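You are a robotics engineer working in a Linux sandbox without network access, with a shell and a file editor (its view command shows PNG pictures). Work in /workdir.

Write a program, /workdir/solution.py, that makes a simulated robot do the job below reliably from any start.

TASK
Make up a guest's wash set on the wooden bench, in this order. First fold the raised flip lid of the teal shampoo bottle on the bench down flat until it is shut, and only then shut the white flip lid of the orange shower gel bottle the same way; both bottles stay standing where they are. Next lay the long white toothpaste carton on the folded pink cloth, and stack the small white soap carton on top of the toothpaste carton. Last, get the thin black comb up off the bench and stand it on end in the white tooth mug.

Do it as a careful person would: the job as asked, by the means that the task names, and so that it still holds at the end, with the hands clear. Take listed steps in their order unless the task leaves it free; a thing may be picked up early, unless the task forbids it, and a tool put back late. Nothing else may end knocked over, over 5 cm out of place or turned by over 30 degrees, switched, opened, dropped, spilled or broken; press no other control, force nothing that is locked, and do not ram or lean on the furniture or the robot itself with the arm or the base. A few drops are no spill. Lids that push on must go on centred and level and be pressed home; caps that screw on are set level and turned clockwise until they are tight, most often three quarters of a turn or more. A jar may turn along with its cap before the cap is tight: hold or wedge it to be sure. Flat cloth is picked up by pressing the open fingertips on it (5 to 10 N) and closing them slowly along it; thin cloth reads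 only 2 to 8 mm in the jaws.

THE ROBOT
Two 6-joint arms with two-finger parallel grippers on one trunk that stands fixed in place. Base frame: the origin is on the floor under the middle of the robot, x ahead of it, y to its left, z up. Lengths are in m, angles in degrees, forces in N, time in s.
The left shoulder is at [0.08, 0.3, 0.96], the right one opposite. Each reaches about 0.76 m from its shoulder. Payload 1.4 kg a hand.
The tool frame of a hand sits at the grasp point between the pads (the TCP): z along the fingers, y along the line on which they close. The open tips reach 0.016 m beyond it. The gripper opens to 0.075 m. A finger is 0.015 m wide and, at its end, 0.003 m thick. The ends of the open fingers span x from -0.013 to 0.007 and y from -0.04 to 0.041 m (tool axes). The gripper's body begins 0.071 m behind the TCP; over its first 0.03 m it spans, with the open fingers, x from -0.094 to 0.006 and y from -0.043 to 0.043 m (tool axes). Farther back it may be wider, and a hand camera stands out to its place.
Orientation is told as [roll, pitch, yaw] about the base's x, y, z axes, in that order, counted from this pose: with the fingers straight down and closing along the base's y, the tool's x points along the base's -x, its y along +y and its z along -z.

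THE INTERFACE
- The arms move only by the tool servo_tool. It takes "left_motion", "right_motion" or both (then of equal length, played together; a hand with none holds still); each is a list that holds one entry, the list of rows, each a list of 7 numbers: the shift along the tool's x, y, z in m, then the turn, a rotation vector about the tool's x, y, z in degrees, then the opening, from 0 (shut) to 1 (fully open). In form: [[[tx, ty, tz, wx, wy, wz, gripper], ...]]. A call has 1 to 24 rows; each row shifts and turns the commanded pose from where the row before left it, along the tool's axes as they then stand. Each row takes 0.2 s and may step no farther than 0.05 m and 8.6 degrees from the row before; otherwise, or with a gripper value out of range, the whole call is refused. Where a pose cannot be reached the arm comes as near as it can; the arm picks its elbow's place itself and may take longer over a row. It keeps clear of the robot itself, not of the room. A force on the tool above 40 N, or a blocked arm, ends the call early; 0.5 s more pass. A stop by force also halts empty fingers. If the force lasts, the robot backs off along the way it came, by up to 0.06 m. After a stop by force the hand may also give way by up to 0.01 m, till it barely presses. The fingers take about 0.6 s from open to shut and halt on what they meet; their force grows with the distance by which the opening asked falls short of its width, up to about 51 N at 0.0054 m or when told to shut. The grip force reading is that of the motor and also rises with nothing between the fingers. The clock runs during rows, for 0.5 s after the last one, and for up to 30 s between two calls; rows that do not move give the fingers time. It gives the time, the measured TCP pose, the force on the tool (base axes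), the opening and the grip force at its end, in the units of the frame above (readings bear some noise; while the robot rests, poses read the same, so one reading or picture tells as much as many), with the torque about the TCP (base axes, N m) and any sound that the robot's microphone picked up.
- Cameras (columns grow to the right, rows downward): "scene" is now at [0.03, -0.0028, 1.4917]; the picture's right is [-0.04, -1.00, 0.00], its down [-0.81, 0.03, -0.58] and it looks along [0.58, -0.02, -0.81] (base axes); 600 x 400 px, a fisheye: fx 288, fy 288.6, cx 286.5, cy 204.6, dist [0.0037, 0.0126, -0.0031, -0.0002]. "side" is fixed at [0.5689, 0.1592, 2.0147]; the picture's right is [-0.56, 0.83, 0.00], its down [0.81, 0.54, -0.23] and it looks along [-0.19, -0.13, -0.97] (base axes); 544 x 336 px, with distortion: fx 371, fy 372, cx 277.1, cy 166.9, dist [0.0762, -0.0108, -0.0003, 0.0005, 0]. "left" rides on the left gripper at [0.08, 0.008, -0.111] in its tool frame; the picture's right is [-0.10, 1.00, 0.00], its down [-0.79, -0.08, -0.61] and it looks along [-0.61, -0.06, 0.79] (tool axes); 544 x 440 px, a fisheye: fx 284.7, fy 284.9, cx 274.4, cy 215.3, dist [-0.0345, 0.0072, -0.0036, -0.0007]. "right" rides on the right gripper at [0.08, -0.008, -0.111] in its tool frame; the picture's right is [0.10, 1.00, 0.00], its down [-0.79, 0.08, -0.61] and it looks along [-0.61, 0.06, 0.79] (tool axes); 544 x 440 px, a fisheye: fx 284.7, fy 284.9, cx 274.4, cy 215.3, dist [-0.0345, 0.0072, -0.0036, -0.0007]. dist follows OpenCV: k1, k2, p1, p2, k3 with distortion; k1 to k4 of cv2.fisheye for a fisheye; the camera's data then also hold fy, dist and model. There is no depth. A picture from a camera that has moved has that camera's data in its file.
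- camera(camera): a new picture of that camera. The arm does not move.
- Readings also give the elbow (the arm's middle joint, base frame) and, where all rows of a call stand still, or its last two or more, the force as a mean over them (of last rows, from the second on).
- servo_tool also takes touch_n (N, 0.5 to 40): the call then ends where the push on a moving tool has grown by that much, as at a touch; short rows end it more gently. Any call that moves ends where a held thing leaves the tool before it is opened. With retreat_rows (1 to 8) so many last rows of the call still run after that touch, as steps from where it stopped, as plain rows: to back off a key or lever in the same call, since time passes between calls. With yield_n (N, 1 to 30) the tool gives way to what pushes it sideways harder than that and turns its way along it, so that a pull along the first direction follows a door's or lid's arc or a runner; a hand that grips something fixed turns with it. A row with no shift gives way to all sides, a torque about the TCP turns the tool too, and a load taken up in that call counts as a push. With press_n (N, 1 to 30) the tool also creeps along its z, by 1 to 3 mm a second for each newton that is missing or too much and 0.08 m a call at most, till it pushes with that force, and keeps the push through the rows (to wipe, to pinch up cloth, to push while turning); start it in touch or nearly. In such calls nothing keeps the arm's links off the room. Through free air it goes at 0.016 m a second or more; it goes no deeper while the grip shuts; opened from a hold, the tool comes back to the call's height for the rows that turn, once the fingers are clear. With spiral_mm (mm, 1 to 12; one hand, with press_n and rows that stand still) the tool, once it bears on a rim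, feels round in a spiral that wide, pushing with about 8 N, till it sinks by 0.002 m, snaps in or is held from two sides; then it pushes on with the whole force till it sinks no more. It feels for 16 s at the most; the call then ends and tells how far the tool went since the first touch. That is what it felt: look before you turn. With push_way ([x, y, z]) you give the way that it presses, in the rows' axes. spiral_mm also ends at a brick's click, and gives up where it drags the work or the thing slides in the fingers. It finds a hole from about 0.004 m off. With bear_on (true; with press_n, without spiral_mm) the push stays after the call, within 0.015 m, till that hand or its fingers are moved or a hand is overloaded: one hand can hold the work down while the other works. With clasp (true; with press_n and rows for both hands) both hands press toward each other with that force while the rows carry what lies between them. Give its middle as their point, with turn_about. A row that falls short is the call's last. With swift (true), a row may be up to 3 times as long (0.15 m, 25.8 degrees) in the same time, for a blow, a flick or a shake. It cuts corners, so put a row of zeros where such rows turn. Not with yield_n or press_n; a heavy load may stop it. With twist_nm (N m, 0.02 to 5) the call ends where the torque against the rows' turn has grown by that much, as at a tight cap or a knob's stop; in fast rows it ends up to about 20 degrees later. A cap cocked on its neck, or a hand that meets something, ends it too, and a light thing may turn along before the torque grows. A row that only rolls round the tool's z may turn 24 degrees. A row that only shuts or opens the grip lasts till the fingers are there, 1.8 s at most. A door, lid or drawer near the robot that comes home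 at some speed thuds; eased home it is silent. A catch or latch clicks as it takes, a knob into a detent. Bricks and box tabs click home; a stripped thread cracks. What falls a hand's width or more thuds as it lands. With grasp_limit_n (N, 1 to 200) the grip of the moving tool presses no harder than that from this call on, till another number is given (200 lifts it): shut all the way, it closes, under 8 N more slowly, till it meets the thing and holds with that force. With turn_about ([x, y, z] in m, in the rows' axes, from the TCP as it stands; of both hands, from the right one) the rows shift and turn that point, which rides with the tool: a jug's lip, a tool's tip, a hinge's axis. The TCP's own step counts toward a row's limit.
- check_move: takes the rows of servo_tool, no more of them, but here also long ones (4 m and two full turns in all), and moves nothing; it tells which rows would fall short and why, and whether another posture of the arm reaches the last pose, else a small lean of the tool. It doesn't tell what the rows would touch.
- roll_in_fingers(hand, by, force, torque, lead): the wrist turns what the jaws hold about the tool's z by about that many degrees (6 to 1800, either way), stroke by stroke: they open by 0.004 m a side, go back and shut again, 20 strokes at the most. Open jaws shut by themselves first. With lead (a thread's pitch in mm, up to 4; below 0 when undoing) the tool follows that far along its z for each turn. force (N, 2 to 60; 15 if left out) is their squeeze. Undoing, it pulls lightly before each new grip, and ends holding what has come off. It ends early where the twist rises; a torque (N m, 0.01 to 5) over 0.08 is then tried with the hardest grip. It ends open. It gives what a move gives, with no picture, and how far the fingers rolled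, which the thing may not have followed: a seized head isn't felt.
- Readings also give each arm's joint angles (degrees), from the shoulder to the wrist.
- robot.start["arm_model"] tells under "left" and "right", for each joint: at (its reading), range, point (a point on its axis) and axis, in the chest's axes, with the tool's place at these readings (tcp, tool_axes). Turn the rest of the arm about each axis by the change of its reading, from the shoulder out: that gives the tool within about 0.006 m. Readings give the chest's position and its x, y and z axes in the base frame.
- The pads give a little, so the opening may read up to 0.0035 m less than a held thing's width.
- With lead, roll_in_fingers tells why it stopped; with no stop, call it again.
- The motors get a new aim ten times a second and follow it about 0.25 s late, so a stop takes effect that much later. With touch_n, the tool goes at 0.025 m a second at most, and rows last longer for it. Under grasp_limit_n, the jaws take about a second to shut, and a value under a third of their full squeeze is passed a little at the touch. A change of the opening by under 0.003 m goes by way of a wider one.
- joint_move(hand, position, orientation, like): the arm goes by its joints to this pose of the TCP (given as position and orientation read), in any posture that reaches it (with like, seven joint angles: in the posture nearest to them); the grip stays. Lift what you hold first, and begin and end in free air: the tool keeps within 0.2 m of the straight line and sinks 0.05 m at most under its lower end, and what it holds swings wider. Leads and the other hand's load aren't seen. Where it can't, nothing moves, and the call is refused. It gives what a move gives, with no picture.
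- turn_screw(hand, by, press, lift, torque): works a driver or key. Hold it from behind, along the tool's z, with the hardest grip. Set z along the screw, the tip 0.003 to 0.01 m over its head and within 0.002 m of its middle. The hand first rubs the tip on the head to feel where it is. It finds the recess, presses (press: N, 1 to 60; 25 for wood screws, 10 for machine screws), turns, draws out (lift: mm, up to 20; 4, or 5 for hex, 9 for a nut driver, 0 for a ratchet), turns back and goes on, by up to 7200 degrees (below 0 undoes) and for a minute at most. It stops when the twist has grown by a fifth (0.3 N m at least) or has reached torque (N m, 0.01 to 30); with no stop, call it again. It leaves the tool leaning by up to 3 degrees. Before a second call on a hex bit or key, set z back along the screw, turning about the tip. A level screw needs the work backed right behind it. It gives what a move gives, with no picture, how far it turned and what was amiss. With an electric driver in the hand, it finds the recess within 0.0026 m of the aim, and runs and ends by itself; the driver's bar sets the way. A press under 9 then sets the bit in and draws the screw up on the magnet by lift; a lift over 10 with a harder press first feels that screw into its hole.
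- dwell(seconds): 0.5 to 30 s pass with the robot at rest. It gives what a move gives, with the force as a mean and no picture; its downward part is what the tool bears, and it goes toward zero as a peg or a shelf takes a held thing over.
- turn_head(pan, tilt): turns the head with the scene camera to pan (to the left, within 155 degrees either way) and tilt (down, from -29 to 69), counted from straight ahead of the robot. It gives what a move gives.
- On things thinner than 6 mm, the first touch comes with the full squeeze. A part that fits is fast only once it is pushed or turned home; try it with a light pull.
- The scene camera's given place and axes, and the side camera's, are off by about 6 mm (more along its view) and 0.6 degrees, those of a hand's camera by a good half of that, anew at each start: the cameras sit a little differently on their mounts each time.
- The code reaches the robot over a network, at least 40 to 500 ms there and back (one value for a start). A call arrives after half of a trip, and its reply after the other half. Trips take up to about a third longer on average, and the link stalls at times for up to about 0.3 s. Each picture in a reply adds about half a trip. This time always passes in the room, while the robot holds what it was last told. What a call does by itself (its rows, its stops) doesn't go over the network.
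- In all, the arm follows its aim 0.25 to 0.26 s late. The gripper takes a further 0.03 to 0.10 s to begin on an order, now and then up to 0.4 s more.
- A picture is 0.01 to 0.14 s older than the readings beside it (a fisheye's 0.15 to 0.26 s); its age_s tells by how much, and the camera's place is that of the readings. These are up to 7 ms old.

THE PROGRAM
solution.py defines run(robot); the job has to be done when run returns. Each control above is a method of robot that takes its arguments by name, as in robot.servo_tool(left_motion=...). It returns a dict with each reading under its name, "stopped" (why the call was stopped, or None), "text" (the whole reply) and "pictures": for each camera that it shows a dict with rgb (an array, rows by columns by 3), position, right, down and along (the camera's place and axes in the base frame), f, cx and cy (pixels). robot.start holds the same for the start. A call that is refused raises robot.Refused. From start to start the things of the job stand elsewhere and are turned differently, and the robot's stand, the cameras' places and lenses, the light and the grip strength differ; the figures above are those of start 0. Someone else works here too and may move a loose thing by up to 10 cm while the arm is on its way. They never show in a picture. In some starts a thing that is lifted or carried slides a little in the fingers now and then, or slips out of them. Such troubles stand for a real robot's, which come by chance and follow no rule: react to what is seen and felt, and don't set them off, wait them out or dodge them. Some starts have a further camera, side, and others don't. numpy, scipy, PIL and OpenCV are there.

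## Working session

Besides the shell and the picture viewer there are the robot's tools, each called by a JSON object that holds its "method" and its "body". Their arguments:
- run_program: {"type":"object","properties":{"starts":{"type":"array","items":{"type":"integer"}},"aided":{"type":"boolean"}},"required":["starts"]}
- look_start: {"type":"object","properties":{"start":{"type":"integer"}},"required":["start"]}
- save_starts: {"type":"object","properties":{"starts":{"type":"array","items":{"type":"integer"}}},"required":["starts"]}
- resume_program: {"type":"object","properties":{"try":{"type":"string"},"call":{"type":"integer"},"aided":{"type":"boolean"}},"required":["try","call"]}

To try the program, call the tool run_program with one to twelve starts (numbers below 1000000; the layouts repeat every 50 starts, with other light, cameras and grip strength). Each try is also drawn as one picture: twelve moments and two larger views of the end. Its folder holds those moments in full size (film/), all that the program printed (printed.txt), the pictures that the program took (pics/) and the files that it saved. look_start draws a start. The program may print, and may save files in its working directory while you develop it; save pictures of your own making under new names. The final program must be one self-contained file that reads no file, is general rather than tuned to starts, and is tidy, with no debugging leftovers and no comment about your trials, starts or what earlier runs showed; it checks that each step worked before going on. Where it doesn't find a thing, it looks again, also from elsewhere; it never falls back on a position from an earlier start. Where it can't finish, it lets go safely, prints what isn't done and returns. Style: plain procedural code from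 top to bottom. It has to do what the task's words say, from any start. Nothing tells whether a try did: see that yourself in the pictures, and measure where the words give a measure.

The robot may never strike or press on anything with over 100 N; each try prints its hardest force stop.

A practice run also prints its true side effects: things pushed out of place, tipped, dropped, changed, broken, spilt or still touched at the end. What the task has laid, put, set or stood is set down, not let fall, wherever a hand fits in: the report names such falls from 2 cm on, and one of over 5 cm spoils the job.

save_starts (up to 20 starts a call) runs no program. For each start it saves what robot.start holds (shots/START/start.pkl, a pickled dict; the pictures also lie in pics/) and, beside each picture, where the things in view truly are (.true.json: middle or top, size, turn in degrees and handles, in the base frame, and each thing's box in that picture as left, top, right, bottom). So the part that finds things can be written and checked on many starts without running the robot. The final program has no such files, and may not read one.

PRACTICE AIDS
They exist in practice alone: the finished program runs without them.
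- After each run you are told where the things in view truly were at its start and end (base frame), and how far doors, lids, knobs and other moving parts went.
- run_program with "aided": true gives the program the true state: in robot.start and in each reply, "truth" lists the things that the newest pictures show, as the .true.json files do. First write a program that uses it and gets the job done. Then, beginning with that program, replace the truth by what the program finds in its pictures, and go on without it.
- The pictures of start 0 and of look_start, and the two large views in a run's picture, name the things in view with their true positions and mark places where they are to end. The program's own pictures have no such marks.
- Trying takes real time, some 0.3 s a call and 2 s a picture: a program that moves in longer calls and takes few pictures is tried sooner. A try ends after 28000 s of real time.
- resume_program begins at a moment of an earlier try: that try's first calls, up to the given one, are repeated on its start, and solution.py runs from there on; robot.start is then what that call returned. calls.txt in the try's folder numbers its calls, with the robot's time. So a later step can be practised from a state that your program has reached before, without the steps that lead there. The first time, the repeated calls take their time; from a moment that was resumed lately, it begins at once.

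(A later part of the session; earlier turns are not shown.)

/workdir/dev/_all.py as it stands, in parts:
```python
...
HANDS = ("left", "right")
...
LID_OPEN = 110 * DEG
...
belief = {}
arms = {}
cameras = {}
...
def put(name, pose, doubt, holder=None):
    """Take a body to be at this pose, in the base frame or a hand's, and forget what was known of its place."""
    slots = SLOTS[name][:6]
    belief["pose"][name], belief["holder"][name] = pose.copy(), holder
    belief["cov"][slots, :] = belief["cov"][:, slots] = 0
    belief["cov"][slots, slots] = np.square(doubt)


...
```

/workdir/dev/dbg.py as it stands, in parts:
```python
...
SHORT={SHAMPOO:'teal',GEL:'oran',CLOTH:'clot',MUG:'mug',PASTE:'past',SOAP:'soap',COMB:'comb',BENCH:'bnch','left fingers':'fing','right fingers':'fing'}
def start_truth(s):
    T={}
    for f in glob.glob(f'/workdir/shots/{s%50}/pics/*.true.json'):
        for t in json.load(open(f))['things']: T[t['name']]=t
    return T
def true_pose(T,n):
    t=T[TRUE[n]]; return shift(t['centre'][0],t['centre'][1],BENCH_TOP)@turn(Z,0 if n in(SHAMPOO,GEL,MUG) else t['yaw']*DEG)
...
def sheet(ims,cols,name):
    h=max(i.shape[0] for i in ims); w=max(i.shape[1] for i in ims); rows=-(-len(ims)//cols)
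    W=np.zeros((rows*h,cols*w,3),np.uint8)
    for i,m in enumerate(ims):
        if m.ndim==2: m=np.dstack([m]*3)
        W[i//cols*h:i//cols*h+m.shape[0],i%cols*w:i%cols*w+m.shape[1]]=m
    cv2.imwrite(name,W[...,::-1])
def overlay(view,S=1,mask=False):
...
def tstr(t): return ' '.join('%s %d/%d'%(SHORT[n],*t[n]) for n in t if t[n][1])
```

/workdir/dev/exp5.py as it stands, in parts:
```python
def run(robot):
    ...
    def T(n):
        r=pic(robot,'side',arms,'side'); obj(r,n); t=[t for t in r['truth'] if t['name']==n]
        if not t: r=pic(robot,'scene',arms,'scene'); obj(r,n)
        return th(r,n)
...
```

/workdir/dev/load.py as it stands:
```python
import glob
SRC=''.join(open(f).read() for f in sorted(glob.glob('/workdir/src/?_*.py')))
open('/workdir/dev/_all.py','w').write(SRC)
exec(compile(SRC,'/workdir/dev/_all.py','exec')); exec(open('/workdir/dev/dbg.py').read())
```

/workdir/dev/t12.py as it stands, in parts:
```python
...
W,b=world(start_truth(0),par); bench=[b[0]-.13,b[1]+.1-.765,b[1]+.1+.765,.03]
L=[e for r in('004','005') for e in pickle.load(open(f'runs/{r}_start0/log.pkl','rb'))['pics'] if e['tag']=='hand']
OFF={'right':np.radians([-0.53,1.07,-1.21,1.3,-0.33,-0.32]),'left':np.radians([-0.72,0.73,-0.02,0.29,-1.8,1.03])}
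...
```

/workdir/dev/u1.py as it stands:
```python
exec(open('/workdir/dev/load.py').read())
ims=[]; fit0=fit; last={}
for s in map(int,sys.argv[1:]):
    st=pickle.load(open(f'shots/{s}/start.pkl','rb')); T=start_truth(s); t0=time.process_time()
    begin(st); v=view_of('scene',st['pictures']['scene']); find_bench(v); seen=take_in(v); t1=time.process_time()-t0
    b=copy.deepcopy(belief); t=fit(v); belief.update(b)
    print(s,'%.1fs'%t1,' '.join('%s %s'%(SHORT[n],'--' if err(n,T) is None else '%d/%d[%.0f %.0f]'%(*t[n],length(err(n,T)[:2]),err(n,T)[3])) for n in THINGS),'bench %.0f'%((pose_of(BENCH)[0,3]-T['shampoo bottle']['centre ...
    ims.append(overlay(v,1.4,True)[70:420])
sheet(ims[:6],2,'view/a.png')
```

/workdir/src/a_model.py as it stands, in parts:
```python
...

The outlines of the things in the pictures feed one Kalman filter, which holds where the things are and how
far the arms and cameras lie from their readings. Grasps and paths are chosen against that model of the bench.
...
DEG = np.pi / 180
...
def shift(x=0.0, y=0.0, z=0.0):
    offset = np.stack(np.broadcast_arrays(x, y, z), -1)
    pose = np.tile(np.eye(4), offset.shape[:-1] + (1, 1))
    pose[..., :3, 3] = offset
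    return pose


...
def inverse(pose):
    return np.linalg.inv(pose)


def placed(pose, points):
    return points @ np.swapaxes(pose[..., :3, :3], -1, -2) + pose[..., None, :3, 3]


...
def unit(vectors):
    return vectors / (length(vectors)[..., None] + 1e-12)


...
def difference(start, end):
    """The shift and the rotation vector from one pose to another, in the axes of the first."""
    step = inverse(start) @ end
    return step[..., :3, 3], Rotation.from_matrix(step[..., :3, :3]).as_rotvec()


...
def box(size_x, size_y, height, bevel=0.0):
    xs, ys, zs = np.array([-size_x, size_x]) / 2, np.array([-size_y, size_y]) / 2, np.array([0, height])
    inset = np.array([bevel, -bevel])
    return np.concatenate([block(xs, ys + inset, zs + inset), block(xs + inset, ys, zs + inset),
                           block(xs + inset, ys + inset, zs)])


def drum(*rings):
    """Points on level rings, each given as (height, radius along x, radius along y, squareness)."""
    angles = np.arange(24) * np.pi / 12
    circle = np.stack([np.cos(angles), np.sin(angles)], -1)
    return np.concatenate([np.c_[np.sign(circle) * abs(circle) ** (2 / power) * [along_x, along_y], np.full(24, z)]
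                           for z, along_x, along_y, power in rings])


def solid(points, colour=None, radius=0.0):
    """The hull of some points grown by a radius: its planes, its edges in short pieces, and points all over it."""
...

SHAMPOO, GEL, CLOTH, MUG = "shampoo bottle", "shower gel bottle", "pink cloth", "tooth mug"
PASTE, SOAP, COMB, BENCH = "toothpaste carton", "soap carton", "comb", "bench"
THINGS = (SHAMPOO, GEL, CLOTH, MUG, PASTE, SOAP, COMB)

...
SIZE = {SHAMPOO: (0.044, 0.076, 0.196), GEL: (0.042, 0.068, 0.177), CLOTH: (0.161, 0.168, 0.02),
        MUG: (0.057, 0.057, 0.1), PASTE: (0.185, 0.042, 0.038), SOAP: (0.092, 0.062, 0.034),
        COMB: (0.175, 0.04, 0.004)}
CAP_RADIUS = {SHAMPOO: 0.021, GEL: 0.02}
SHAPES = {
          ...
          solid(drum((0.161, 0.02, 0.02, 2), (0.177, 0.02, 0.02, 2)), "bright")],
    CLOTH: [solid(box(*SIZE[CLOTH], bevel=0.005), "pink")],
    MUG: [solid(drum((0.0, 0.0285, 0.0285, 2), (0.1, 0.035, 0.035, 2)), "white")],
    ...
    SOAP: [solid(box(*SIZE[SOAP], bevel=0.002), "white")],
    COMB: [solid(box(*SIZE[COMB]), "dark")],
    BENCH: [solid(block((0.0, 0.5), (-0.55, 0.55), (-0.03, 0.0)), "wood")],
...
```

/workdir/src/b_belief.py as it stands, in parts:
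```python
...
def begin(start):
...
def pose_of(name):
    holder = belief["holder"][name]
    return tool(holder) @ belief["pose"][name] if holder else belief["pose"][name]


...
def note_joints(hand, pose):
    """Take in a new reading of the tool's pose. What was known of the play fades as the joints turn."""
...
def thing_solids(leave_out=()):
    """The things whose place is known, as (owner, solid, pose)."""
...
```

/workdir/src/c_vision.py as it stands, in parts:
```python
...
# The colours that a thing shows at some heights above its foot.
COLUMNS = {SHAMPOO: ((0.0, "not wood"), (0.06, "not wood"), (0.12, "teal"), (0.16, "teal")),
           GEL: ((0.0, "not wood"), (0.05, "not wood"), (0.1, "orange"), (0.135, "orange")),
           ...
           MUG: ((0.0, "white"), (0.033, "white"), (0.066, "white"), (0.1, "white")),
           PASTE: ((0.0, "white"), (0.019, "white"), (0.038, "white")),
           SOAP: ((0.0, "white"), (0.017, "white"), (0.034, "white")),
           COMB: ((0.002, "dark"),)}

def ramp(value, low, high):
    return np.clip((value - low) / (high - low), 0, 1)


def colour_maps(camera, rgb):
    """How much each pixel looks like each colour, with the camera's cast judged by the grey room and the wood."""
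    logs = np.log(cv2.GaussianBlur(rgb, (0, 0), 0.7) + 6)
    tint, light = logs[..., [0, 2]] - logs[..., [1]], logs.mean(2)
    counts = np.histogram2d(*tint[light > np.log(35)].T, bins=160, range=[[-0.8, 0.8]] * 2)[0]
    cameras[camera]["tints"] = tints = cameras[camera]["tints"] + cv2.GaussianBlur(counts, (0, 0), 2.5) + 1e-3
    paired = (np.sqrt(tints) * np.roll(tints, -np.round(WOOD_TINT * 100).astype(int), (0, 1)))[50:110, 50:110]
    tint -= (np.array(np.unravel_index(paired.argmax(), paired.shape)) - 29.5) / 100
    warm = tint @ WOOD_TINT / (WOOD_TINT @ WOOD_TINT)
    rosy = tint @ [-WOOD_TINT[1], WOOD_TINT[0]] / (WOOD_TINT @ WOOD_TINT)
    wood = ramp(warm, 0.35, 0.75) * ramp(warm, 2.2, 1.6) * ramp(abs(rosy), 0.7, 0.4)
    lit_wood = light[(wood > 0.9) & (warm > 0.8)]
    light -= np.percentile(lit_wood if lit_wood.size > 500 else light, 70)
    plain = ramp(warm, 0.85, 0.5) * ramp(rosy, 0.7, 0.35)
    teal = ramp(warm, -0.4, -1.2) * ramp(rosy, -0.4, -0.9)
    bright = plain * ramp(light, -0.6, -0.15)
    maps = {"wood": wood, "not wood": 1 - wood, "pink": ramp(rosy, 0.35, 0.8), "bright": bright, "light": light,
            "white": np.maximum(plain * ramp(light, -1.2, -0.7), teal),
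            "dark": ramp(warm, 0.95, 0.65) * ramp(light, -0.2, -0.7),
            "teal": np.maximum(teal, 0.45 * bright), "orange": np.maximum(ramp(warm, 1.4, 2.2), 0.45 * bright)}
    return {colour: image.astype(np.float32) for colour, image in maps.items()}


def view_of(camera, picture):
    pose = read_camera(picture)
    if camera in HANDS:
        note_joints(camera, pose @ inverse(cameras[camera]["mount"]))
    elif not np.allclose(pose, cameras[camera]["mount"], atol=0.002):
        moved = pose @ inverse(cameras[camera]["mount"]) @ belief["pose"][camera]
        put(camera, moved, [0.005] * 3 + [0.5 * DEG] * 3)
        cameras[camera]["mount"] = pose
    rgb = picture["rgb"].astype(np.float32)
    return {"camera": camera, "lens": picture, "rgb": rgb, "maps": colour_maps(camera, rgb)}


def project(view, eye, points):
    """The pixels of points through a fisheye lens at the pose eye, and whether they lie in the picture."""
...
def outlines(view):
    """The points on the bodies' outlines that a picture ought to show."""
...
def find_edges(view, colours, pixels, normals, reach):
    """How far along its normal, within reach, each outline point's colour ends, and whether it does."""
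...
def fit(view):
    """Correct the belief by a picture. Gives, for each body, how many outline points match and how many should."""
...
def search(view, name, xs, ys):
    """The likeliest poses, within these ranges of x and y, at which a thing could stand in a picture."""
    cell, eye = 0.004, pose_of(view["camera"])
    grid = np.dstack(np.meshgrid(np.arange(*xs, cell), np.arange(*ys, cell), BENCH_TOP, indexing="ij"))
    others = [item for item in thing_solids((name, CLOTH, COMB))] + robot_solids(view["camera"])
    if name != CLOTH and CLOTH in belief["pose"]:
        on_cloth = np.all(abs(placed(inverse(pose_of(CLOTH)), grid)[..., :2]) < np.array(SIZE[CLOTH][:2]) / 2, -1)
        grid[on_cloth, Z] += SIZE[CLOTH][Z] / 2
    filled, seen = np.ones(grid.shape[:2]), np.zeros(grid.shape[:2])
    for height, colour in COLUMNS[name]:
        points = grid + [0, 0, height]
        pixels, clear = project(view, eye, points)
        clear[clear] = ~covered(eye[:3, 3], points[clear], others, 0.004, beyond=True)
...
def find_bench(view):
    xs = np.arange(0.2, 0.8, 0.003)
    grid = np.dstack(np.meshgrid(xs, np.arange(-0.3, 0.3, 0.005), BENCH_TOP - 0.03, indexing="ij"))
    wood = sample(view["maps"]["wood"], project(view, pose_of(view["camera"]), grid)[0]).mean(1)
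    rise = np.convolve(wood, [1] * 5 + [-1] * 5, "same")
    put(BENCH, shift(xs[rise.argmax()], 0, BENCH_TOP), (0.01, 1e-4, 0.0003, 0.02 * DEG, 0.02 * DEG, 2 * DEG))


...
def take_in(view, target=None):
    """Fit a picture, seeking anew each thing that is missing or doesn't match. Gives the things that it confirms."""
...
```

View /workdir/view/a.png

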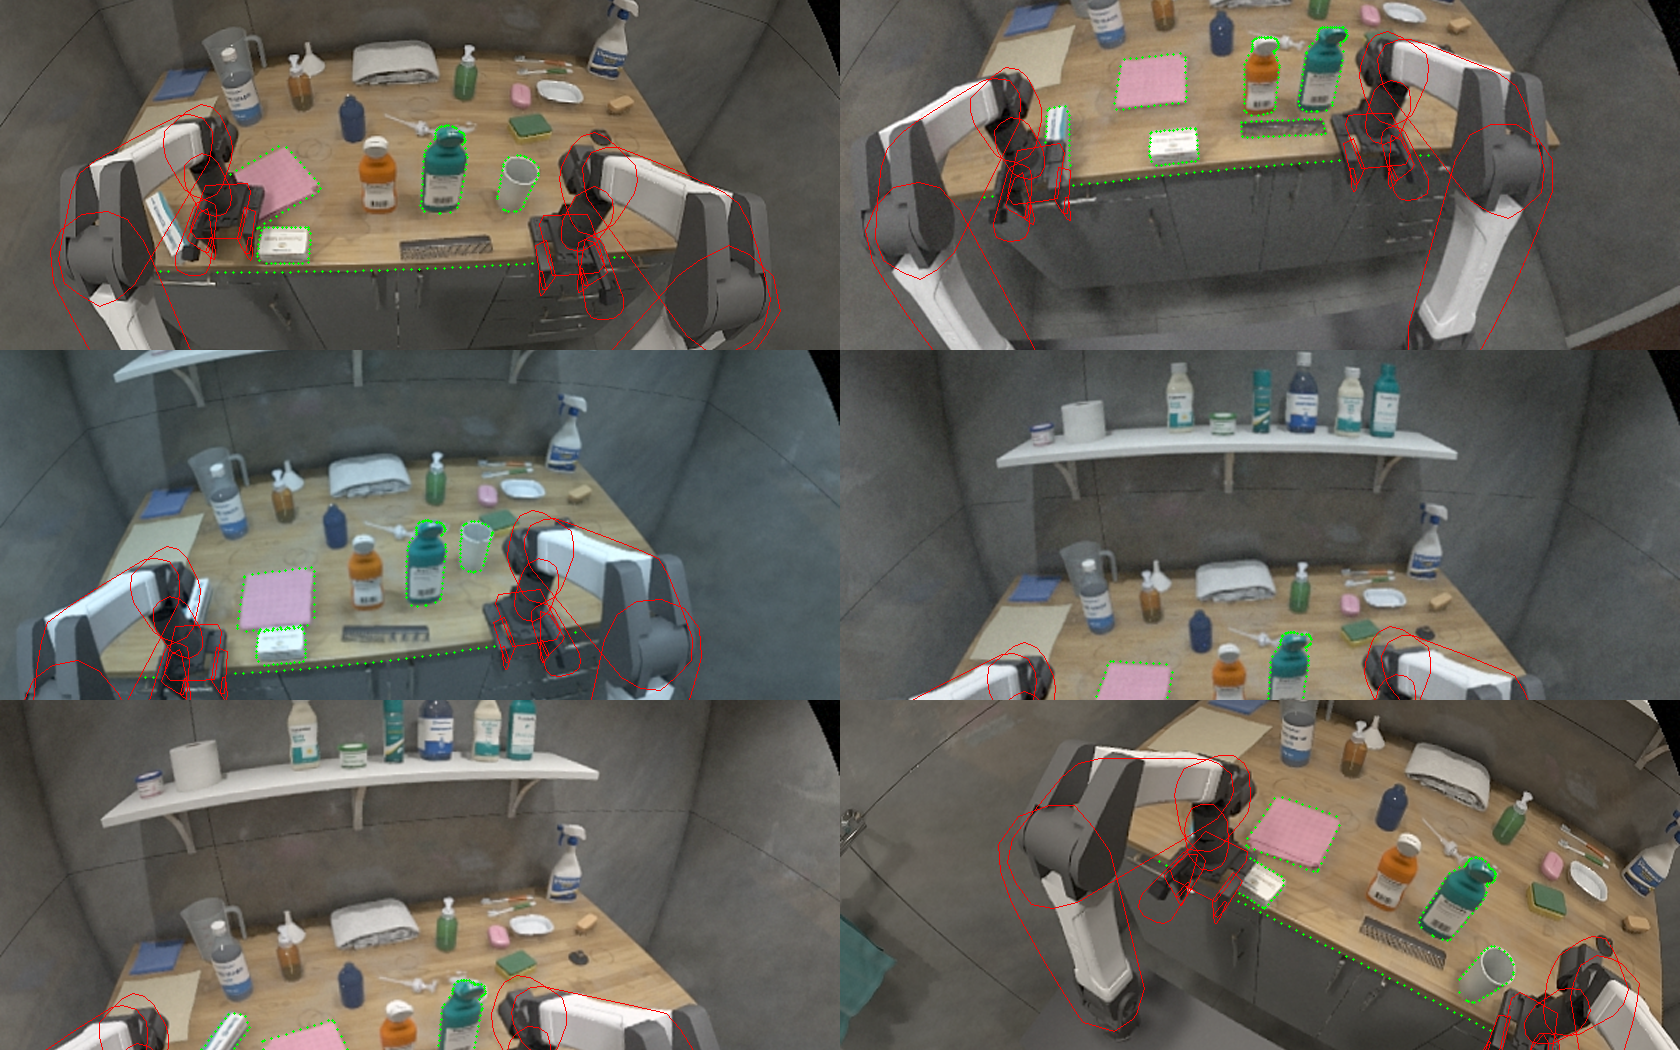

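```bash
cd /workdir; cat > dev/u2.py <<'EOF'
exec(open('/workdir/dev/load.py').read())
ims=[]
for s in map(int,sys.argv[1:]):
    st=pickle.load(open(f'shots/{s}/start.pkl','rb')); T=start_truth(s)
    begin(st); v=view_of('scene',st['pictures']['scene'])
    c=project(v,pose_of('scene'),np.array([T['shower gel bottle']['centre']])+[-.02,-.06,-.04])[0][0].astype(int)
    cut=lambda m:cv2.resize(m[max(0,c[1]-55):c[1]+55,c[0]-50:c[0]+60],None,fx=2,fy=2,interpolation=cv2.INTER_NEAREST)
    M=v['maps']; ims+=[cut(v['rgb'].astype(np.uint8))]+[cut((np.clip(m,0,1)*255).astype(np.uint8)) for m in(M['orange'],M['not wood'],M['dark'],M['white'],M['teal'],M['light']*.5+.7)]
sheet(ims,7,'view/a.png')
EOF
python dev/u2.py 0 2 5 11 && echo ok
```

```text
ok
```

View /workdir/view/a.png

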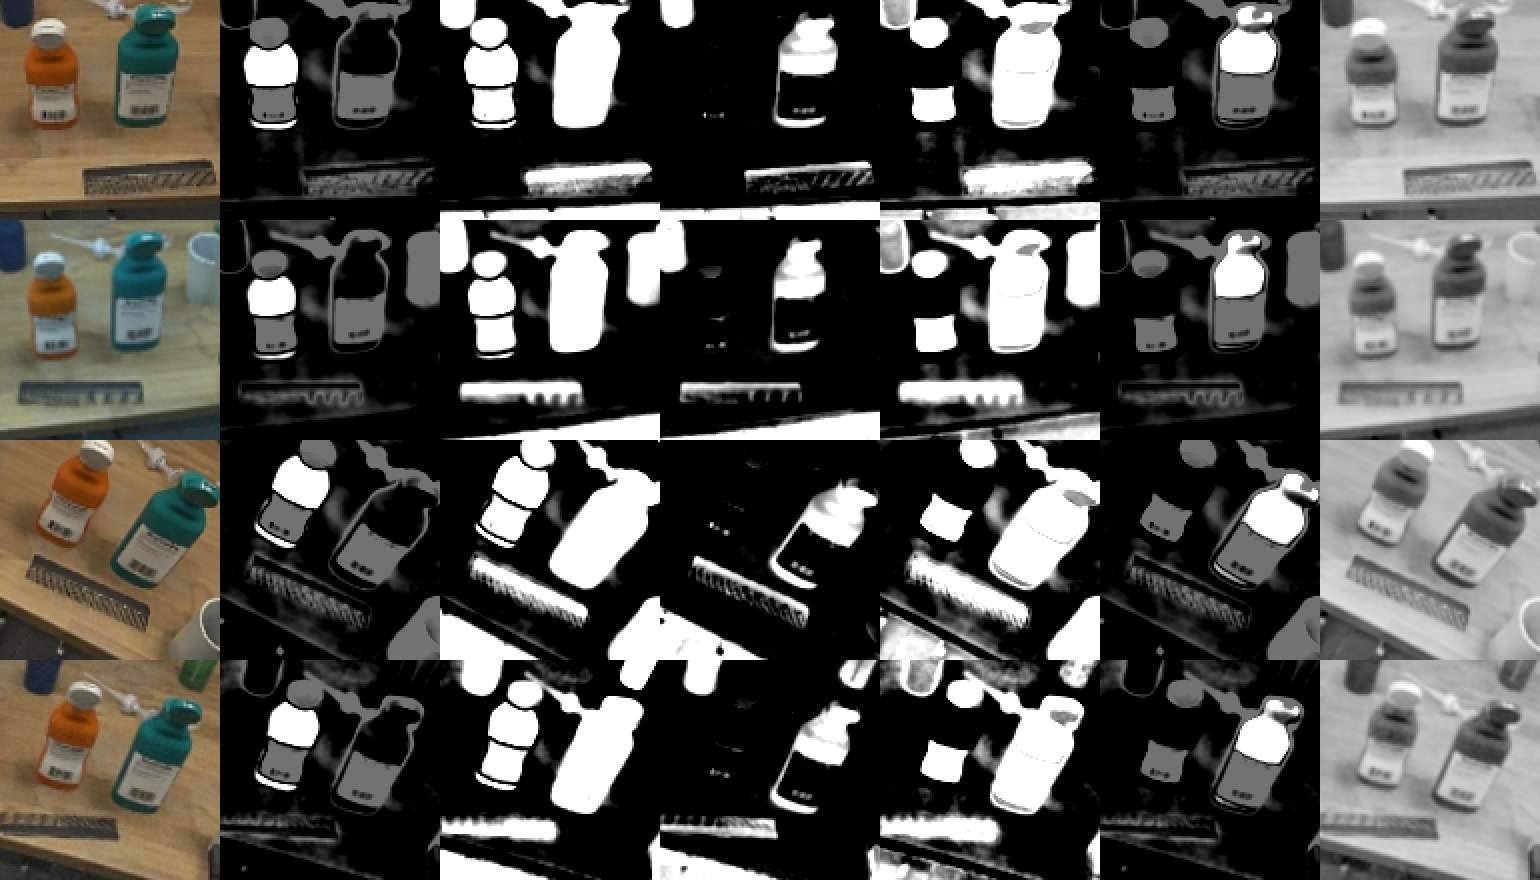

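```bash
cd /workdir; python - <<'EOF'
import re
p='src/c_vision.py'; s=open(p).read()
a=s.index('    maps = {"wood": wood'); b=s.index('def view_of')
s=s[:a]+'''    maps = {"wood": wood, "not wood": 1 - wood, "pink": ramp(rosy, 0.35, 0.8), "bright": bright,
            "white": np.maximum(plain * ramp(light, -1.2, -0.7), teal), "printed": np.maximum(bright, teal),
            "dark": plain * ramp(light, -0.2, -0.7), "black": ramp(warm, 0.98, 0.68) * ramp(light, 0.2, -0.1),
            "teal": np.maximum(teal, 0.45 * bright), "orange": np.maximum(ramp(warm, 1.4, 2.2), 0.45 * bright)}
    seam = cv2.getStructuringElement(cv2.MORPH_ELLIPSE, (5, 5))
    maps = {colour: cv2.morphologyEx(image.astype(np.float32), cv2.MORPH_CLOSE, seam) for colour, image in maps.items()}
    return dict(maps, light=light.astype(np.float32))


'''+s[b:]
s=s.replace('(0.038, "white")','(0.038, "printed")').replace('(0.034, "white")','(0.034, "printed")').replace('(0.002, "dark")','(0.002, "black")')
s=s.replace('others = [item for item in thing_solids((name, CLOTH, COMB))] + robot_solids','others = thing_solids((name, CLOTH)) + robot_solids')
open(p,'w').write(s)
p='src/a_model.py'; s=open(p).read()
s=s.replace('solid(box(*SIZE[COMB]), "dark")','solid(box(*SIZE[COMB]), "black")').replace('THINGS = (SHAMPOO, GEL, CLOTH, MUG, PASTE, SOAP, COMB)','THINGS = (SHAMPOO, GEL, CLOTH, MUG, COMB, PASTE, SOAP)')
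open(p,'w').write(s)
EOF
cat > dev/u3.py <<'EOF'
exec(open('/workdir/dev/load.py').read())
import cProfile,pstats
st=pickle.load(open(f'shots/1/start.pkl','rb'))
begin(st); v=view_of('scene',st['pictures']['scene']); find_bench(v)
cProfile.run('take_in(v)','/tmp/prof'); pstats.Stats('/tmp/prof').sort_stats('cumtime').print_stats(16)
for s in range(12):
    st=pickle.load(open(f'shots/{s}/start.pkl','rb')); T=start_truth(s)
    begin(st); v=view_of('scene',st['pictures']['scene']); put(BENCH,shift(T['shampoo bottle']['centre'][0]-.129,0,.85),[.002,1e-4,1e-4,1e-4,1e-4,1e-4])
    for n in THINGS: put(n,true_pose(T,n),[.0005]*3+[.003]*3)
    t=fit(v); d=difference(cameras['scene']['mount'],pose_of('scene')); print(s,d[0]*1000,d[1]/DEG,tstr(t))
EOF
python dev/u3.py | cut -c1-170 | grep -v '^$'; OPENBLAS_NUM_THREADS=1 python dev/u1.py 0 1 2 3 4 5
```

```text
Wed Dec 23 13:55:22 2026    /tmp/prof
         907481 function calls (904365 primitive calls) in 2.977 seconds
   Ordered by: cumulative time
   List reduced from 200 to 16 due to restriction <16>
   ncalls  tottime  percall  cumtime  percall filename:lineno(function)
        1    0.000    0.000    2.977    2.977 {built-in method builtins.exec}
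        1    0.000    0.000    2.977    2.977 <string>:1(<module>)
        1    0.000    0.000    2.977    2.977 /workdir/dev/_all.py:603(take_in)
        7    0.033    0.005    2.192    0.313 /workdir/dev/_all.py:557(search)
     2528    0.656    0.000    1.961    0.001 /workdir/dev/_all.py:449(crosses)
       21    0.002    0.000    1.734    0.083 /workdir/dev/_all.py:462(covered)
    17394    0.960    0.000    0.960    0.000 {method 'reduce' of 'numpy.ufunc' objects}
     8517    0.007    0.000    0.846    0.000 /workdir/dev/_all.py:47(length)
       11    0.064    0.006    0.777    0.071 /workdir/dev/_all.py:522(fit)
     4817    0.114    0.000    0.537    0.000 /workdir/dev/_all.py:51(unit)
       77    0.014    0.000    0.490    0.006 /workdir/dev/_all.py:481(outlines)
      123    0.222    0.002    0.222    0.002 {filter2D}
     3067    0.002    0.000    0.146    0.000 {method 'max' of 'numpy.ndarray' objects}
0 [ 1.92  0.88 -8.56] [-0.28  0.05  0.01] teal 44/54 oran 43/52 clot 26/28 mug 35/36 comb 28/37 past 8/8 soap 21/36 bnch 44/46
1 [2.69 5.57 8.21] [-0.56  0.93 -0.42] teal 43/58 oran 43/56 clot 36/37 comb 33/37 past 19/24 soap 25/36 bnch 38/38
2 [ 3.42 -2.32  3.43] [ 0.24  0.18 -0.04] teal 42/57 oran 47/56 clot 31/31 mug 31/36 comb 37/37 past 11/12 soap 20/36 bnch 36/36
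3 [ -0.97  -2.83 -10.02] [-0.05 -0.42 -0.72] teal 44/57 oran 46/55 clot 33/38 comb 28/37 soap 21/36 bnch 32/34
4 [-0.85 -2.47 -5.3 ] [ 0.16 -0.28 -0.03] teal 35/57 oran 48/53 clot 34/38 mug 2/2 comb 15/25 past 23/33 soap 25/36 bnch 37/42
5 [-1.61  2.72 -1.91] [-0.37 -0.07  0.13] teal 43/57 oran 46/54 clot 32/36 mug 34/36 comb 37/37 soap 16/26 bnch 41/42
6 [-6.63  1.13 -1.96] [-0.36  0.06 -0.27] teal 33/56 oran 45/54 clot 36/38 mug 20/20 comb 31/37 past 3/8 soap 21/37 bnch 45/49
7 [-1.18  1.98 -5.97] [ 0.01 -0.25  0.22] teal 41/55 oran 44/52 clot 37/38 mug 25/29 comb 37/37 past 1/3 soap 30/37 bnch 50/54
8 [ 1.81  0.83 -3.66] [-0.31  0.2   0.62] teal 39/56 oran 42/52 clot 38/38 mug 27/30 comb 23/37 past 5/5 soap 23/37 bnch 48/50
9 [-3.56  2.72  0.78] [-0.31 -0.03 -0.06] teal 48/58 oran 46/53 clot 31/31 comb 37/37 past 28/36 soap 22/36 bnch 34/34
10 [1.61 0.96 3.81] [-0.01  0.35  0.5 ] teal 51/60 oran 50/55 clot 38/38 mug 2/3 comb 31/37 past 7/7 soap 26/37 bnch 57/58
11 [ -3.57   1.5  -11.76] [ 0.44 -0.04 -0.14] teal 43/57 oran 39/54 clot 33/37 mug 17/18 comb 36/37 past 2/3 soap 23/36 bnch 38/39
0 2.9s teal 40/55[11 -1] oran 45/52[11 -0] clot 25/29[15 4] mug 34/36[18 0] comb 28/37[13 -0] past -- soap 23/36[11 -1] bench 14
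1 2.9s teal 45/59[27 1] oran 49/57[29 5] clot 37/37[36 0] mug -- comb 32/37[26 -0] past 19/23[43 3] soap 26/36[28 0] bench 23
2 2.9s teal 42/57[8 1] oran 51/56[9 1] clot 38/38[11 -1] mug 33/36[7 0] comb 36/37[9 0] past -- soap -- bench 0
3 2.4s teal 44/58[6 2] oran -- clot 36/38[16 -1] mug -- comb 27/37[9 -1] past -- soap 22/36[6 -0] bench 11
4 3.1s teal 31/56[7 -1] oran 46/53[8 0] clot 36/38[10 1] mug -- comb -- past 27/34[11 -0] soap 25/36[7 1] bench 6
5 2.9s teal 47/60[14 1] oran 49/57[14 -0] clot 36/38[19 0] mug 34/36[13 0] comb 37/37[14 0] past -- soap 15/24[16 3] bench 13
```

```bash
cd /workdir; export OPENBLAS_NUM_THREADS=1; cat > dev/u4.py <<'EOF'
exec(open('/workdir/dev/load.py').read())
st=pickle.load(open('shots/0/start.pkl','rb')); T=start_truth(0)
L=[e for r in('004','005') for e in pickle.load(open(f'runs/{r}_start0/log.pkl','rb'))['pics'] if e['tag'] in('hand','scene')]
begin(st); put(BENCH,shift(.381,0,.85),[.002,1e-4,3e-4,1e-4,1e-4,1e-3])
for n in THINGS: put(n,true_pose(T,n),[.0005]*3+[.003]*3)
R=[]; ims=[]
for rep in range(2):
  k=0; belief['lid']={SHAMPOO:LID_OPEN,GEL:LID_OPEN}
  for e in L:
    for h,((P,Ro),cmd,gap) in e['arms'].items():
        M=shift(*P); M[:3,:3]=Ro; note_joints(h,M); arms[h]['gap']=gap
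    if e['tag']=='hand':
        if k==30: belief['lid'][SHAMPOO]=0
        if k==34: belief['lid'][GEL]=0
        k+=1
    v=view_of(e['cam'],e['pic']); t=fit(v)
    if rep==0: print(k,e['cam'],tstr(t),'play',belief['joint'].get(e['cam'],np.zeros(18))[12:]/DEG)
    else:
        o,c,p,n=outlines(v); eye=pose_of(v['camera']); px=project(v,eye,p)[0]
        al,aw=(project(v,eye,p+1e-5*w)[0]-px for w in(unit(np.cross(n,p-eye[:3,3])),n)); nn=unit(al[:,::-1]*[1,-1]); sc=(nn*aw).sum(1)/1e-5; nn*=np.sign(sc)[:,None]; sc=abs(sc)
        d,f=find_edges(v,c,px,nn,np.full(len(p),1.)*np.maximum(sc*.005,3))
        for name in set(o):
            m=(o==name)&f&(sc>900); Ti=inverse(pose_of(name)); q=placed(Ti,p[m])
            if 'fingers' in name: q[:,1]=abs(q[:,1])-arms[v['camera']]['gap']/2
            R+=[(name,*a,*b,x) for a,b,x in zip(q,n[m]@Ti[:3,:3].T,(d/sc)[m]*1000)]
        if k in(5,6,13,17,29,36) and e['tag']=='hand': ims.append(overlay(v))
for h in HANDS: print(h,belief['joint'][h][:6]/DEG,'sag',belief['joint'][h][6:12],'mount',[x*f for x,f in zip(difference(cameras[h]['mount'],belief['pose'][h]),(1000,1/DEG))],'fing',belief['pose'][h+' fingers'][:3,3]*1000)
print({SHORT.get(n,n):round(w*1000,1) for n,w in belief['wider'].items()})
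pickle.dump(R,open('dev/res.pkl','wb')); sheet(ims,3,'view/a.png')
def tab(name,keyf):
    A=np.array([r[1:] for r in R if name in r[0]]); K={}
    for a in A: K.setdefault(keyf(a),[]).append(a[6])
    print(name,' '.join('%s:%.1f(%d)'%(k,np.median(x),len(x)) for k,x in sorted(K.items()) if len(x)>4))
for n in(SHAMPOO,GEL):
    tab(n,lambda a:(('y' if abs(a[4])>.85 else 'd' if abs(a[4])>.5 else 'x')+'%02d'%round(a[2]*100)) if abs(a[5])<.75 else 'z%02d'%round(a[2]*100))
tab(MUG,lambda a:('s' if abs(a[5])<.6 else 'z')+'%02d'%round(a[2]*100))
for n in(SOAP,PASTE,COMB,CLOTH):
    h=np.array(SIZE[n])/2
    tab(n,lambda a:''.join(('+' if a[i]>0 else '-')+'xy'[i] if abs(a[i])>h[i]-.004 else '' for i in(0,1))+('T' if a[2]>2*h[2]-.003 else 'B' if a[2]<.003 else ''))
tab('fingers',lambda a:('in' if a[1]<.0005 else 'out')+('+' if a[0]>0 else '-')+'%d'%round(a[2]*200))
EOF
python dev/u4.py
```

```text
0 scene teal 38/54 oran 44/53 clot 36/38 mug 36/36 comb 25/37 past 36/37 soap 19/36 bnch 59/64 play [0. 0. 0. 0. 0. 0.]
1 left clot 48/48 past 53/78 bnch 23/23 fing 46/50 play [-0.    0.    0.01  0.   -0.01  0.03]
2 left teal 26/39 oran 75/100 clot 49/52 mug 13/18 comb 28/28 past 70/72 soap 42/56 bnch 83/85 fing 45/50 play [ 0.09  0.12  0.01 -0.07 -0.08 -0.03]
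3 left oran 43/53 clot 104/109 mug 1/1 fing 43/51 play [ 0.06 -0.09  0.    0.09 -0.02  0.  ]
4 left teal 13/13 oran 0/4 clot 66/70 soap 36/43 bnch 49/53 fing 45/50 play [ 0.05  0.01  0.04 -0.03 -0.34  0.15]
5 left oran 23/23 clot 28/31 past 7/12 soap 37/45 bnch 60/60 fing 36/50 play [-0.15 -0.03 -0.12 -0.12 -0.01  0.13]
6 left teal 10/10 oran 26/30 clot 54/54 comb 3/4 soap 38/59 bnch 68/71 fing 40/50 play [ 0.18  0.14  0.01 -0.   -0.5   0.32]
7 left teal 7/15 oran 72/77 clot 98/103 mug 5/5 comb 7/7 soap 45/52 fing 37/50 play [ 0.03 -0.06 -0.1   0.03 -0.2   0.03]
8 left clot 83/87 past 18/33 soap 16/30 bnch 41/41 fing 48/50 play [-0.09  0.09 -0.02 -0.06  0.1  -0.06]
9 left teal 15/24 oran 57/68 clot 80/80 mug 11/11 comb 23/32 past 12/12 soap 13/57 bnch 31/31 fing 42/50 play [-0.01 -0.03 -0.02  0.01  0.21 -0.07]
10 left clot 102/113 past 20/30 soap 11/39 bnch 13/13 fing 39/51 play [ 0.07 -0.17 -0.05  0.15 -0.28 -0.03]
11 left teal 6/13 oran 42/47 clot 32/32 mug 5/5 comb 18/19 past 76/76 soap 30/46 bnch 91/91 fing 48/51 play [-0.08  0.1  -0.07 -0.04  0.28  0.07]
12 left teal 2/2 oran 38/42 clot 37/41 soap 50/61 bnch 81/84 fing 47/51 play [ 0.06 -0.01  0.09  0.02 -0.12  0.11]
13 left teal 34/37 oran 3/4 clot 15/16 mug 0/1 comb 38/44 past 32/38 soap 26/35 bnch 83/87 fing 49/51 play [ 0.23  0.15  0.01 -0.07 -0.37  0.16]
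14 left teal 37/47 oran 75/91 clot 20/23 mug 6/8 comb 31/31 past 23/33 soap 46/51 bnch 94/96 fing 46/51 play [-0.11  0.13  0.08 -0.05 -0.32  0.24]
15 right teal 27/30 oran 26/27 clot 4/4 mug 48/55 comb 41/52 soap 2/3 bnch 32/33 fing 35/50 play [-0.02  0.    0.02  0.   -0.01 -0.01]
16 right teal 17/28 oran 19/19 mug 53/55 comb 49/61 bnch 44/46 fing 13/50 play [-0.04  0.   -0.01 -0.02  0.03 -0.03]
17 right teal 43/48 oran 60/92 clot 24/24 mug 50/50 comb 56/59 soap 18/22 bnch 82/91 fing 47/50 play [ 0.11 -0.04 -0.02  0.   -0.1   0.01]
18 right teal 70/95 oran 27/27 mug 41/42 comb 36/37 bnch 47/50 fing 38/50 play [ 0.07 -0.    0.05  0.06 -0.14  0.11]
19 right teal 26/39 oran 16/33 clot 32/33 mug 6/9 comb 47/68 past 10/10 soap 31/38 bnch 92/93 fing 47/50 play [-0.13  0.04 -0.04 -0.02  0.28  0.01]
20 right teal 8/9 mug 21/22 comb 27/27 bnch 36/52 fing 28/50 play [ 0.14 -0.08 -0.06  0.01 -0.11 -0.05]
21 right teal 10/10 oran 26/39 clot 28/29 mug 25/26 comb 25/42 soap 22/27 bnch 90/96 fing 33/50 play [-0.07  0.02 -0.06 -0.08  0.04  0.05]
22 right teal 28/32 oran 10/10 clot 3/3 mug 13/14 comb 37/52 past 30/37 soap 36/37 bnch 85/88 fing 40/50 play [ 0.1   0.07 -0.02  0.    0.13  0.  ]
23 right teal 38/46 oran 67/94 clot 32/34 mug 31/33 comb 58/67 past 5/7 soap 25/30 bnch 85/85 fing 36/50 play [-0.06  0.01  0.05  0.06  0.05 -0.02]
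24 right teal 14/15 oran 30/44 clot 25/25 mug 30/34 comb 47/64 past 4/4 soap 26/31 bnch 91/91 fing 45/50 play [-0.06  0.02 -0.   -0.03  0.01  0.05]
25 right teal 7/7 oran 23/27 clot 23/24 mug 13/13 comb 32/40 soap 6/13 bnch 86/91 fing 37/50 play [-0.14 -0.06 -0.17 -0.12  0.16  0.02]
26 right teal 7/8 oran 10/10 mug 26/26 comb 3/5 past 5/17 soap 4/13 bnch 52/53 fing 27/50 play [ 0.15 -0.08 -0.05  0.03 -0.23  0.08]
27 right teal 15/20 oran 16/16 clot 9/9 mug 15/21 comb 39/52 past 32/37 soap 38/38 bnch 90/93 fing 31/50 play [-0.08  0.05  0.04  0.15  0.36 -0.13]
28 right teal 28/28 oran 14/14 mug 43/51 comb 49/56 past 18/23 soap 8/8 bnch 52/57 fing 28/50 play [-0.17  0.15  0.04  0.03  0.19 -0.03]
28 scene teal 41/54 oran 45/52 clot 38/38 mug 36/36 comb 26/37 past 36/37 soap 19/36 bnch 60/64 play [0. 0. 0. 0. 0. 0.]
29 right teal 61/75 oran 49/77 clot 15/18 mug 9/16 fing 14/50 play [ 0.1   0.06  0.07  0.01 -0.04 -0.09]
30 right teal 66/81 oran 64/88 clot 16/18 mug 12/19 fing 13/50 play [ 0.22  0.04  0.03 -0.03 -0.08 -0.1 ]
31 right teal 65/84 oran 47/85 mug 5/11 fing 4/42 play [ 0.26 -0.02  0.03  0.01 -0.08 -0.15]
32 right teal 54/65 oran 45/76 clot 15/17 mug 11/16 fing 14/50 play [ 0.08  0.06  0.08  0.   -0.   -0.11]
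33 right teal 57/69 oran 51/70 clot 23/25 mug 4/5 fing 12/50 play [-0.    0.14  0.01 -0.09 -0.05 -0.11]
34 right teal 66/85 oran 48/72 clot 25/28 mug 4/5 fing 11/50 play [ 0.07  0.17 -0.05 -0.15 -0.11 -0.1 ]
35 right teal 46/73 oran 63/84 clot 21/23 fing 2/37 play [ 0.08  0.09 -0.11 -0.11 -0.08 -0.16]
36 right teal 59/69 oran 50/66 clot 24/27 mug 1/3 fing 10/50 play [-0.05  0.17 -0.   -0.08 -0.08 -0.09]
left [-0.62  0.84 -0.53  0.9  -1.61  1.06] sag [ 0.   -0.02  0.    0.07 -0.22 -0.  ] mount [array([-1.63, -1.04,  5.88]), array([-0.03, -0.03,  0.1 ])] fing [ 0.14  0.07 -0.01]
right [-0.45  0.47 -0.4   0.77 -0.36 -0.45] sag [ 0.   -0.    0.01  0.07  0.03 -0.  ] mount [array([ 2.48, -0.08, -1.51]), array([-0.22, -0.26, -0.08])] fing [-0.29 -0.02  1.13]
{'teal': np.float64(-1.0), 'oran': np.float64(-0.7), 'clot': np.float64(-2.6), 'mug': np.float64(0.2), 'comb': np.float64(-0.5), 'past': np.float64(-0.3), 'soap': np.float64(-0.6), 'bnch': np.float64(-0.1), 'scene': np.float64(0.0), 'left': np.float64(0.0), 'right': np.float64(0.0), 'fing': np.float64(-0.2)}
shampoo bottle d09:-0.4(5) d11:-0.4(6) d12:-1.5(6) d13:-1.5(7) d14:-1.0(10) d15:-2.3(12) d16:-4.6(30) d17:-4.5(52) d18:-3.4(22) d19:-0.8(14) d20:-1.1(24) d21:-1.6(5) d22:-1.4(9) d23:-0.6(13) x20:-0.8(5) y08:-2.1(5) y09:-2.2(13) y10:-0.8(22) y11:-0.8(20) y12:-1.1(25) y13:-0.5(28) y14:-0.7(30) y15:-2.0(34) y16:-4.3(16) y18:-0.8(28) y19:-0.7(42) y20:-1.0(30) y21:-1.3(14) y22:-1.8(13) z18:-0.7(6) z20:-0.7(47) z21:-0.6(54) z23:-0.3(34) z24:0.3(10)
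shower gel bottle d06:-2.2(5) d07:-2.9(6) d08:-1.5(6) d09:-1.0(6) d10:-0.6(5) d11:-1.0(8) d12:-0.8(9) d13:-2.0(19) d14:-3.4(21) d15:-3.2(19) d16:-1.9(22) d17:0.2(10) d18:-0.7(10) d19:-0.7(13) d20:0.0(31) d21:0.2(25) x18:-0.5(11) x21:0.6(5) y08:-3.4(12) y09:-1.5(20) y10:-0.5(23) y11:-0.1(24) y12:-0.7(30) y13:-2.1(20) y14:-3.5(20) y15:-3.3(24) y16:-0.4(31) y17:-0.3(35) y18:-0.5(22) y19:-0.5(18) y20:-0.3(15) z00:-0.3(8) z16:-1.0(7) z18:-0.9(57) z19:-0.4(30) z21:1.1(64)
tooth mug s00:-0.3(10) s03:0.5(7) s04:0.2(8) s05:-0.1(10) s06:-0.2(14) s07:-0.3(16) s08:-0.2(21) s09:-0.7(25) s10:0.4(39) z00:0.4(12) z10:0.3(58)
soap carton +x+y:-0.8(11) +x+yB:-1.9(5) +x-y:-2.7(14) +x-yT:-1.9(12) +xB:-1.5(37) +xT:-0.6(29) +yB:-0.5(120) -x+y:-1.2(29) -x+yT:-2.7(5) -x-yT:-1.7(7) -xB:-1.0(7) -xT:-0.6(79) -yB:-5.0(12) -yT:-0.4(137)
toothpaste carton +xT:-0.0(17) +yB:-0.5(17) +yT:-0.2(50) -x+y:-0.3(6) -x-y:-0.5(10) -x-yB:-0.8(8) -xB:-0.3(31) -yB:-2.7(36) -yT:-0.2(42)
comb +x+yT:-2.7(11) +x-yB:-0.3(15) +xB:-0.3(35) +xT:-0.6(18) +yT:-0.5(149) -xB:-0.6(10) -xT:-0.1(8) -yB:-0.3(156)
pink cloth +x:-2.2(26) +y:-2.5(178) -x:-2.7(153) -y:-3.2(38) B:0.0(6) T:-4.0(101)
fingers in+3:-0.3(102) in--1:-0.1(168) in--2:-0.3(126) in-0:0.0(108) in-1:-0.1(96) in-2:-0.2(96) in-3:-0.2(204) out+-1:-0.2(99) out+-2:-0.2(51) out+0:-0.2(62) out+1:-0.2(76) out+2:0.1(88)
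```

```bash
cd /workdir; export OPENBLAS_NUM_THREADS=1; python - <<'EOF'
p='src/a_model.py'; s=open(p).read()
a=s.index('CAP_RADIUS ='); b=s.index('    CLOTH: [solid')
s=s[:a]+'''CAP_RADIUS = {SHAMPOO: 0.0203, GEL: 0.0197}
SHAPES = {
    SHAMPOO: [solid(drum((0.0, 0.019, 0.035, 2.6), (0.006, 0.022, 0.0374, 2.6), (0.14, 0.022, 0.0374, 2.6),
                         (0.15, 0.021, 0.0345, 2.5), (0.16, 0.0195, 0.028, 2.3), (0.172, 0.018, 0.02, 2)), "teal"),
              solid(drum((0.17, 0.0195, 0.0195, 2), (0.181, 0.0203, 0.0203, 2), (0.196, 0.0203, 0.0203, 2)), "teal")],
    GEL: [solid(drum((0.0, 0.018, 0.031, 2.6), (0.006, 0.021, 0.0337, 2.6), (0.035, 0.021, 0.0337, 2.6),
                     (0.073, 0.02, 0.03, 2.6)), "orange"),
          solid(drum((0.07, 0.02, 0.03, 2.6), (0.105, 0.021, 0.0337, 2.6), (0.12, 0.021, 0.0333, 2.6),
                     (0.13, 0.02, 0.0303, 2.5), (0.15, 0.018, 0.0207, 2.1), (0.162, 0.0165, 0.0165, 2)), "orange"),
          solid(drum((0.162, 0.0197, 0.0197, 2), (0.177, 0.0197, 0.0197, 2)), "bright")],
'''+s[b:]
s=s.replace('solid(box(*SIZE[CLOTH], bevel=0.005), "pink")','solid(box(0.157, 0.164, 0.017, bevel=0.004), "pink")')
open(p,'w').write(s)
EOF
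cat > dev/u5.py <<'EOF'
exec(open('/workdir/dev/load.py').read())
st=pickle.load(open('shots/0/start.pkl','rb')); T=start_truth(0)
L=[e for r in('004',) for e in pickle.load(open(f'runs/{r}_start0/log.pkl','rb'))['pics'] if e['tag'] in('hand','scene')]
begin(st); put(BENCH,shift(.381,0,.85),[.002,1e-4,3e-4,1e-4,1e-4,1e-3])
for n in THINGS: put(n,true_pose(T,n),[.0005]*3+[.003]*3)
ims=[]
for k,e in enumerate(L[:11]):
    for h,((P,Ro),cmd,gap) in e['arms'].items():
        M=shift(*P); M[:3,:3]=Ro; note_joints(h,M); arms[h]['gap']=gap
    v=view_of(e['cam'],e['pic']); t=fit(v)
    for kk,n,r,S in((0,SOAP,32,6),(1,PASTE,96,2),(9,SOAP,96,2),(10,SOAP,96,2)):
        if k==kk:
            c=project(v,pose_of(v['camera']),pose_of(n)[None,:3,3]+[0,0,.017])[0][0].astype(int); c=np.clip(c,r,[544-r,400-r])
            cut=lambda m,S_=1:cv2.resize(m[(c[1]-r)*S_:(c[1]+r)*S_,(c[0]-r)*S_:(c[0]+r)*S_],(384,384),interpolation=cv2.INTER_NEAREST)
            ims+=[cut(overlay(v,S),S),cut((v['maps']['white']*255).astype(np.uint8))]
sheet(ims,4,'view/a.png')
EOF
python dev/u5.py && echo ok
```

```text
ok
```

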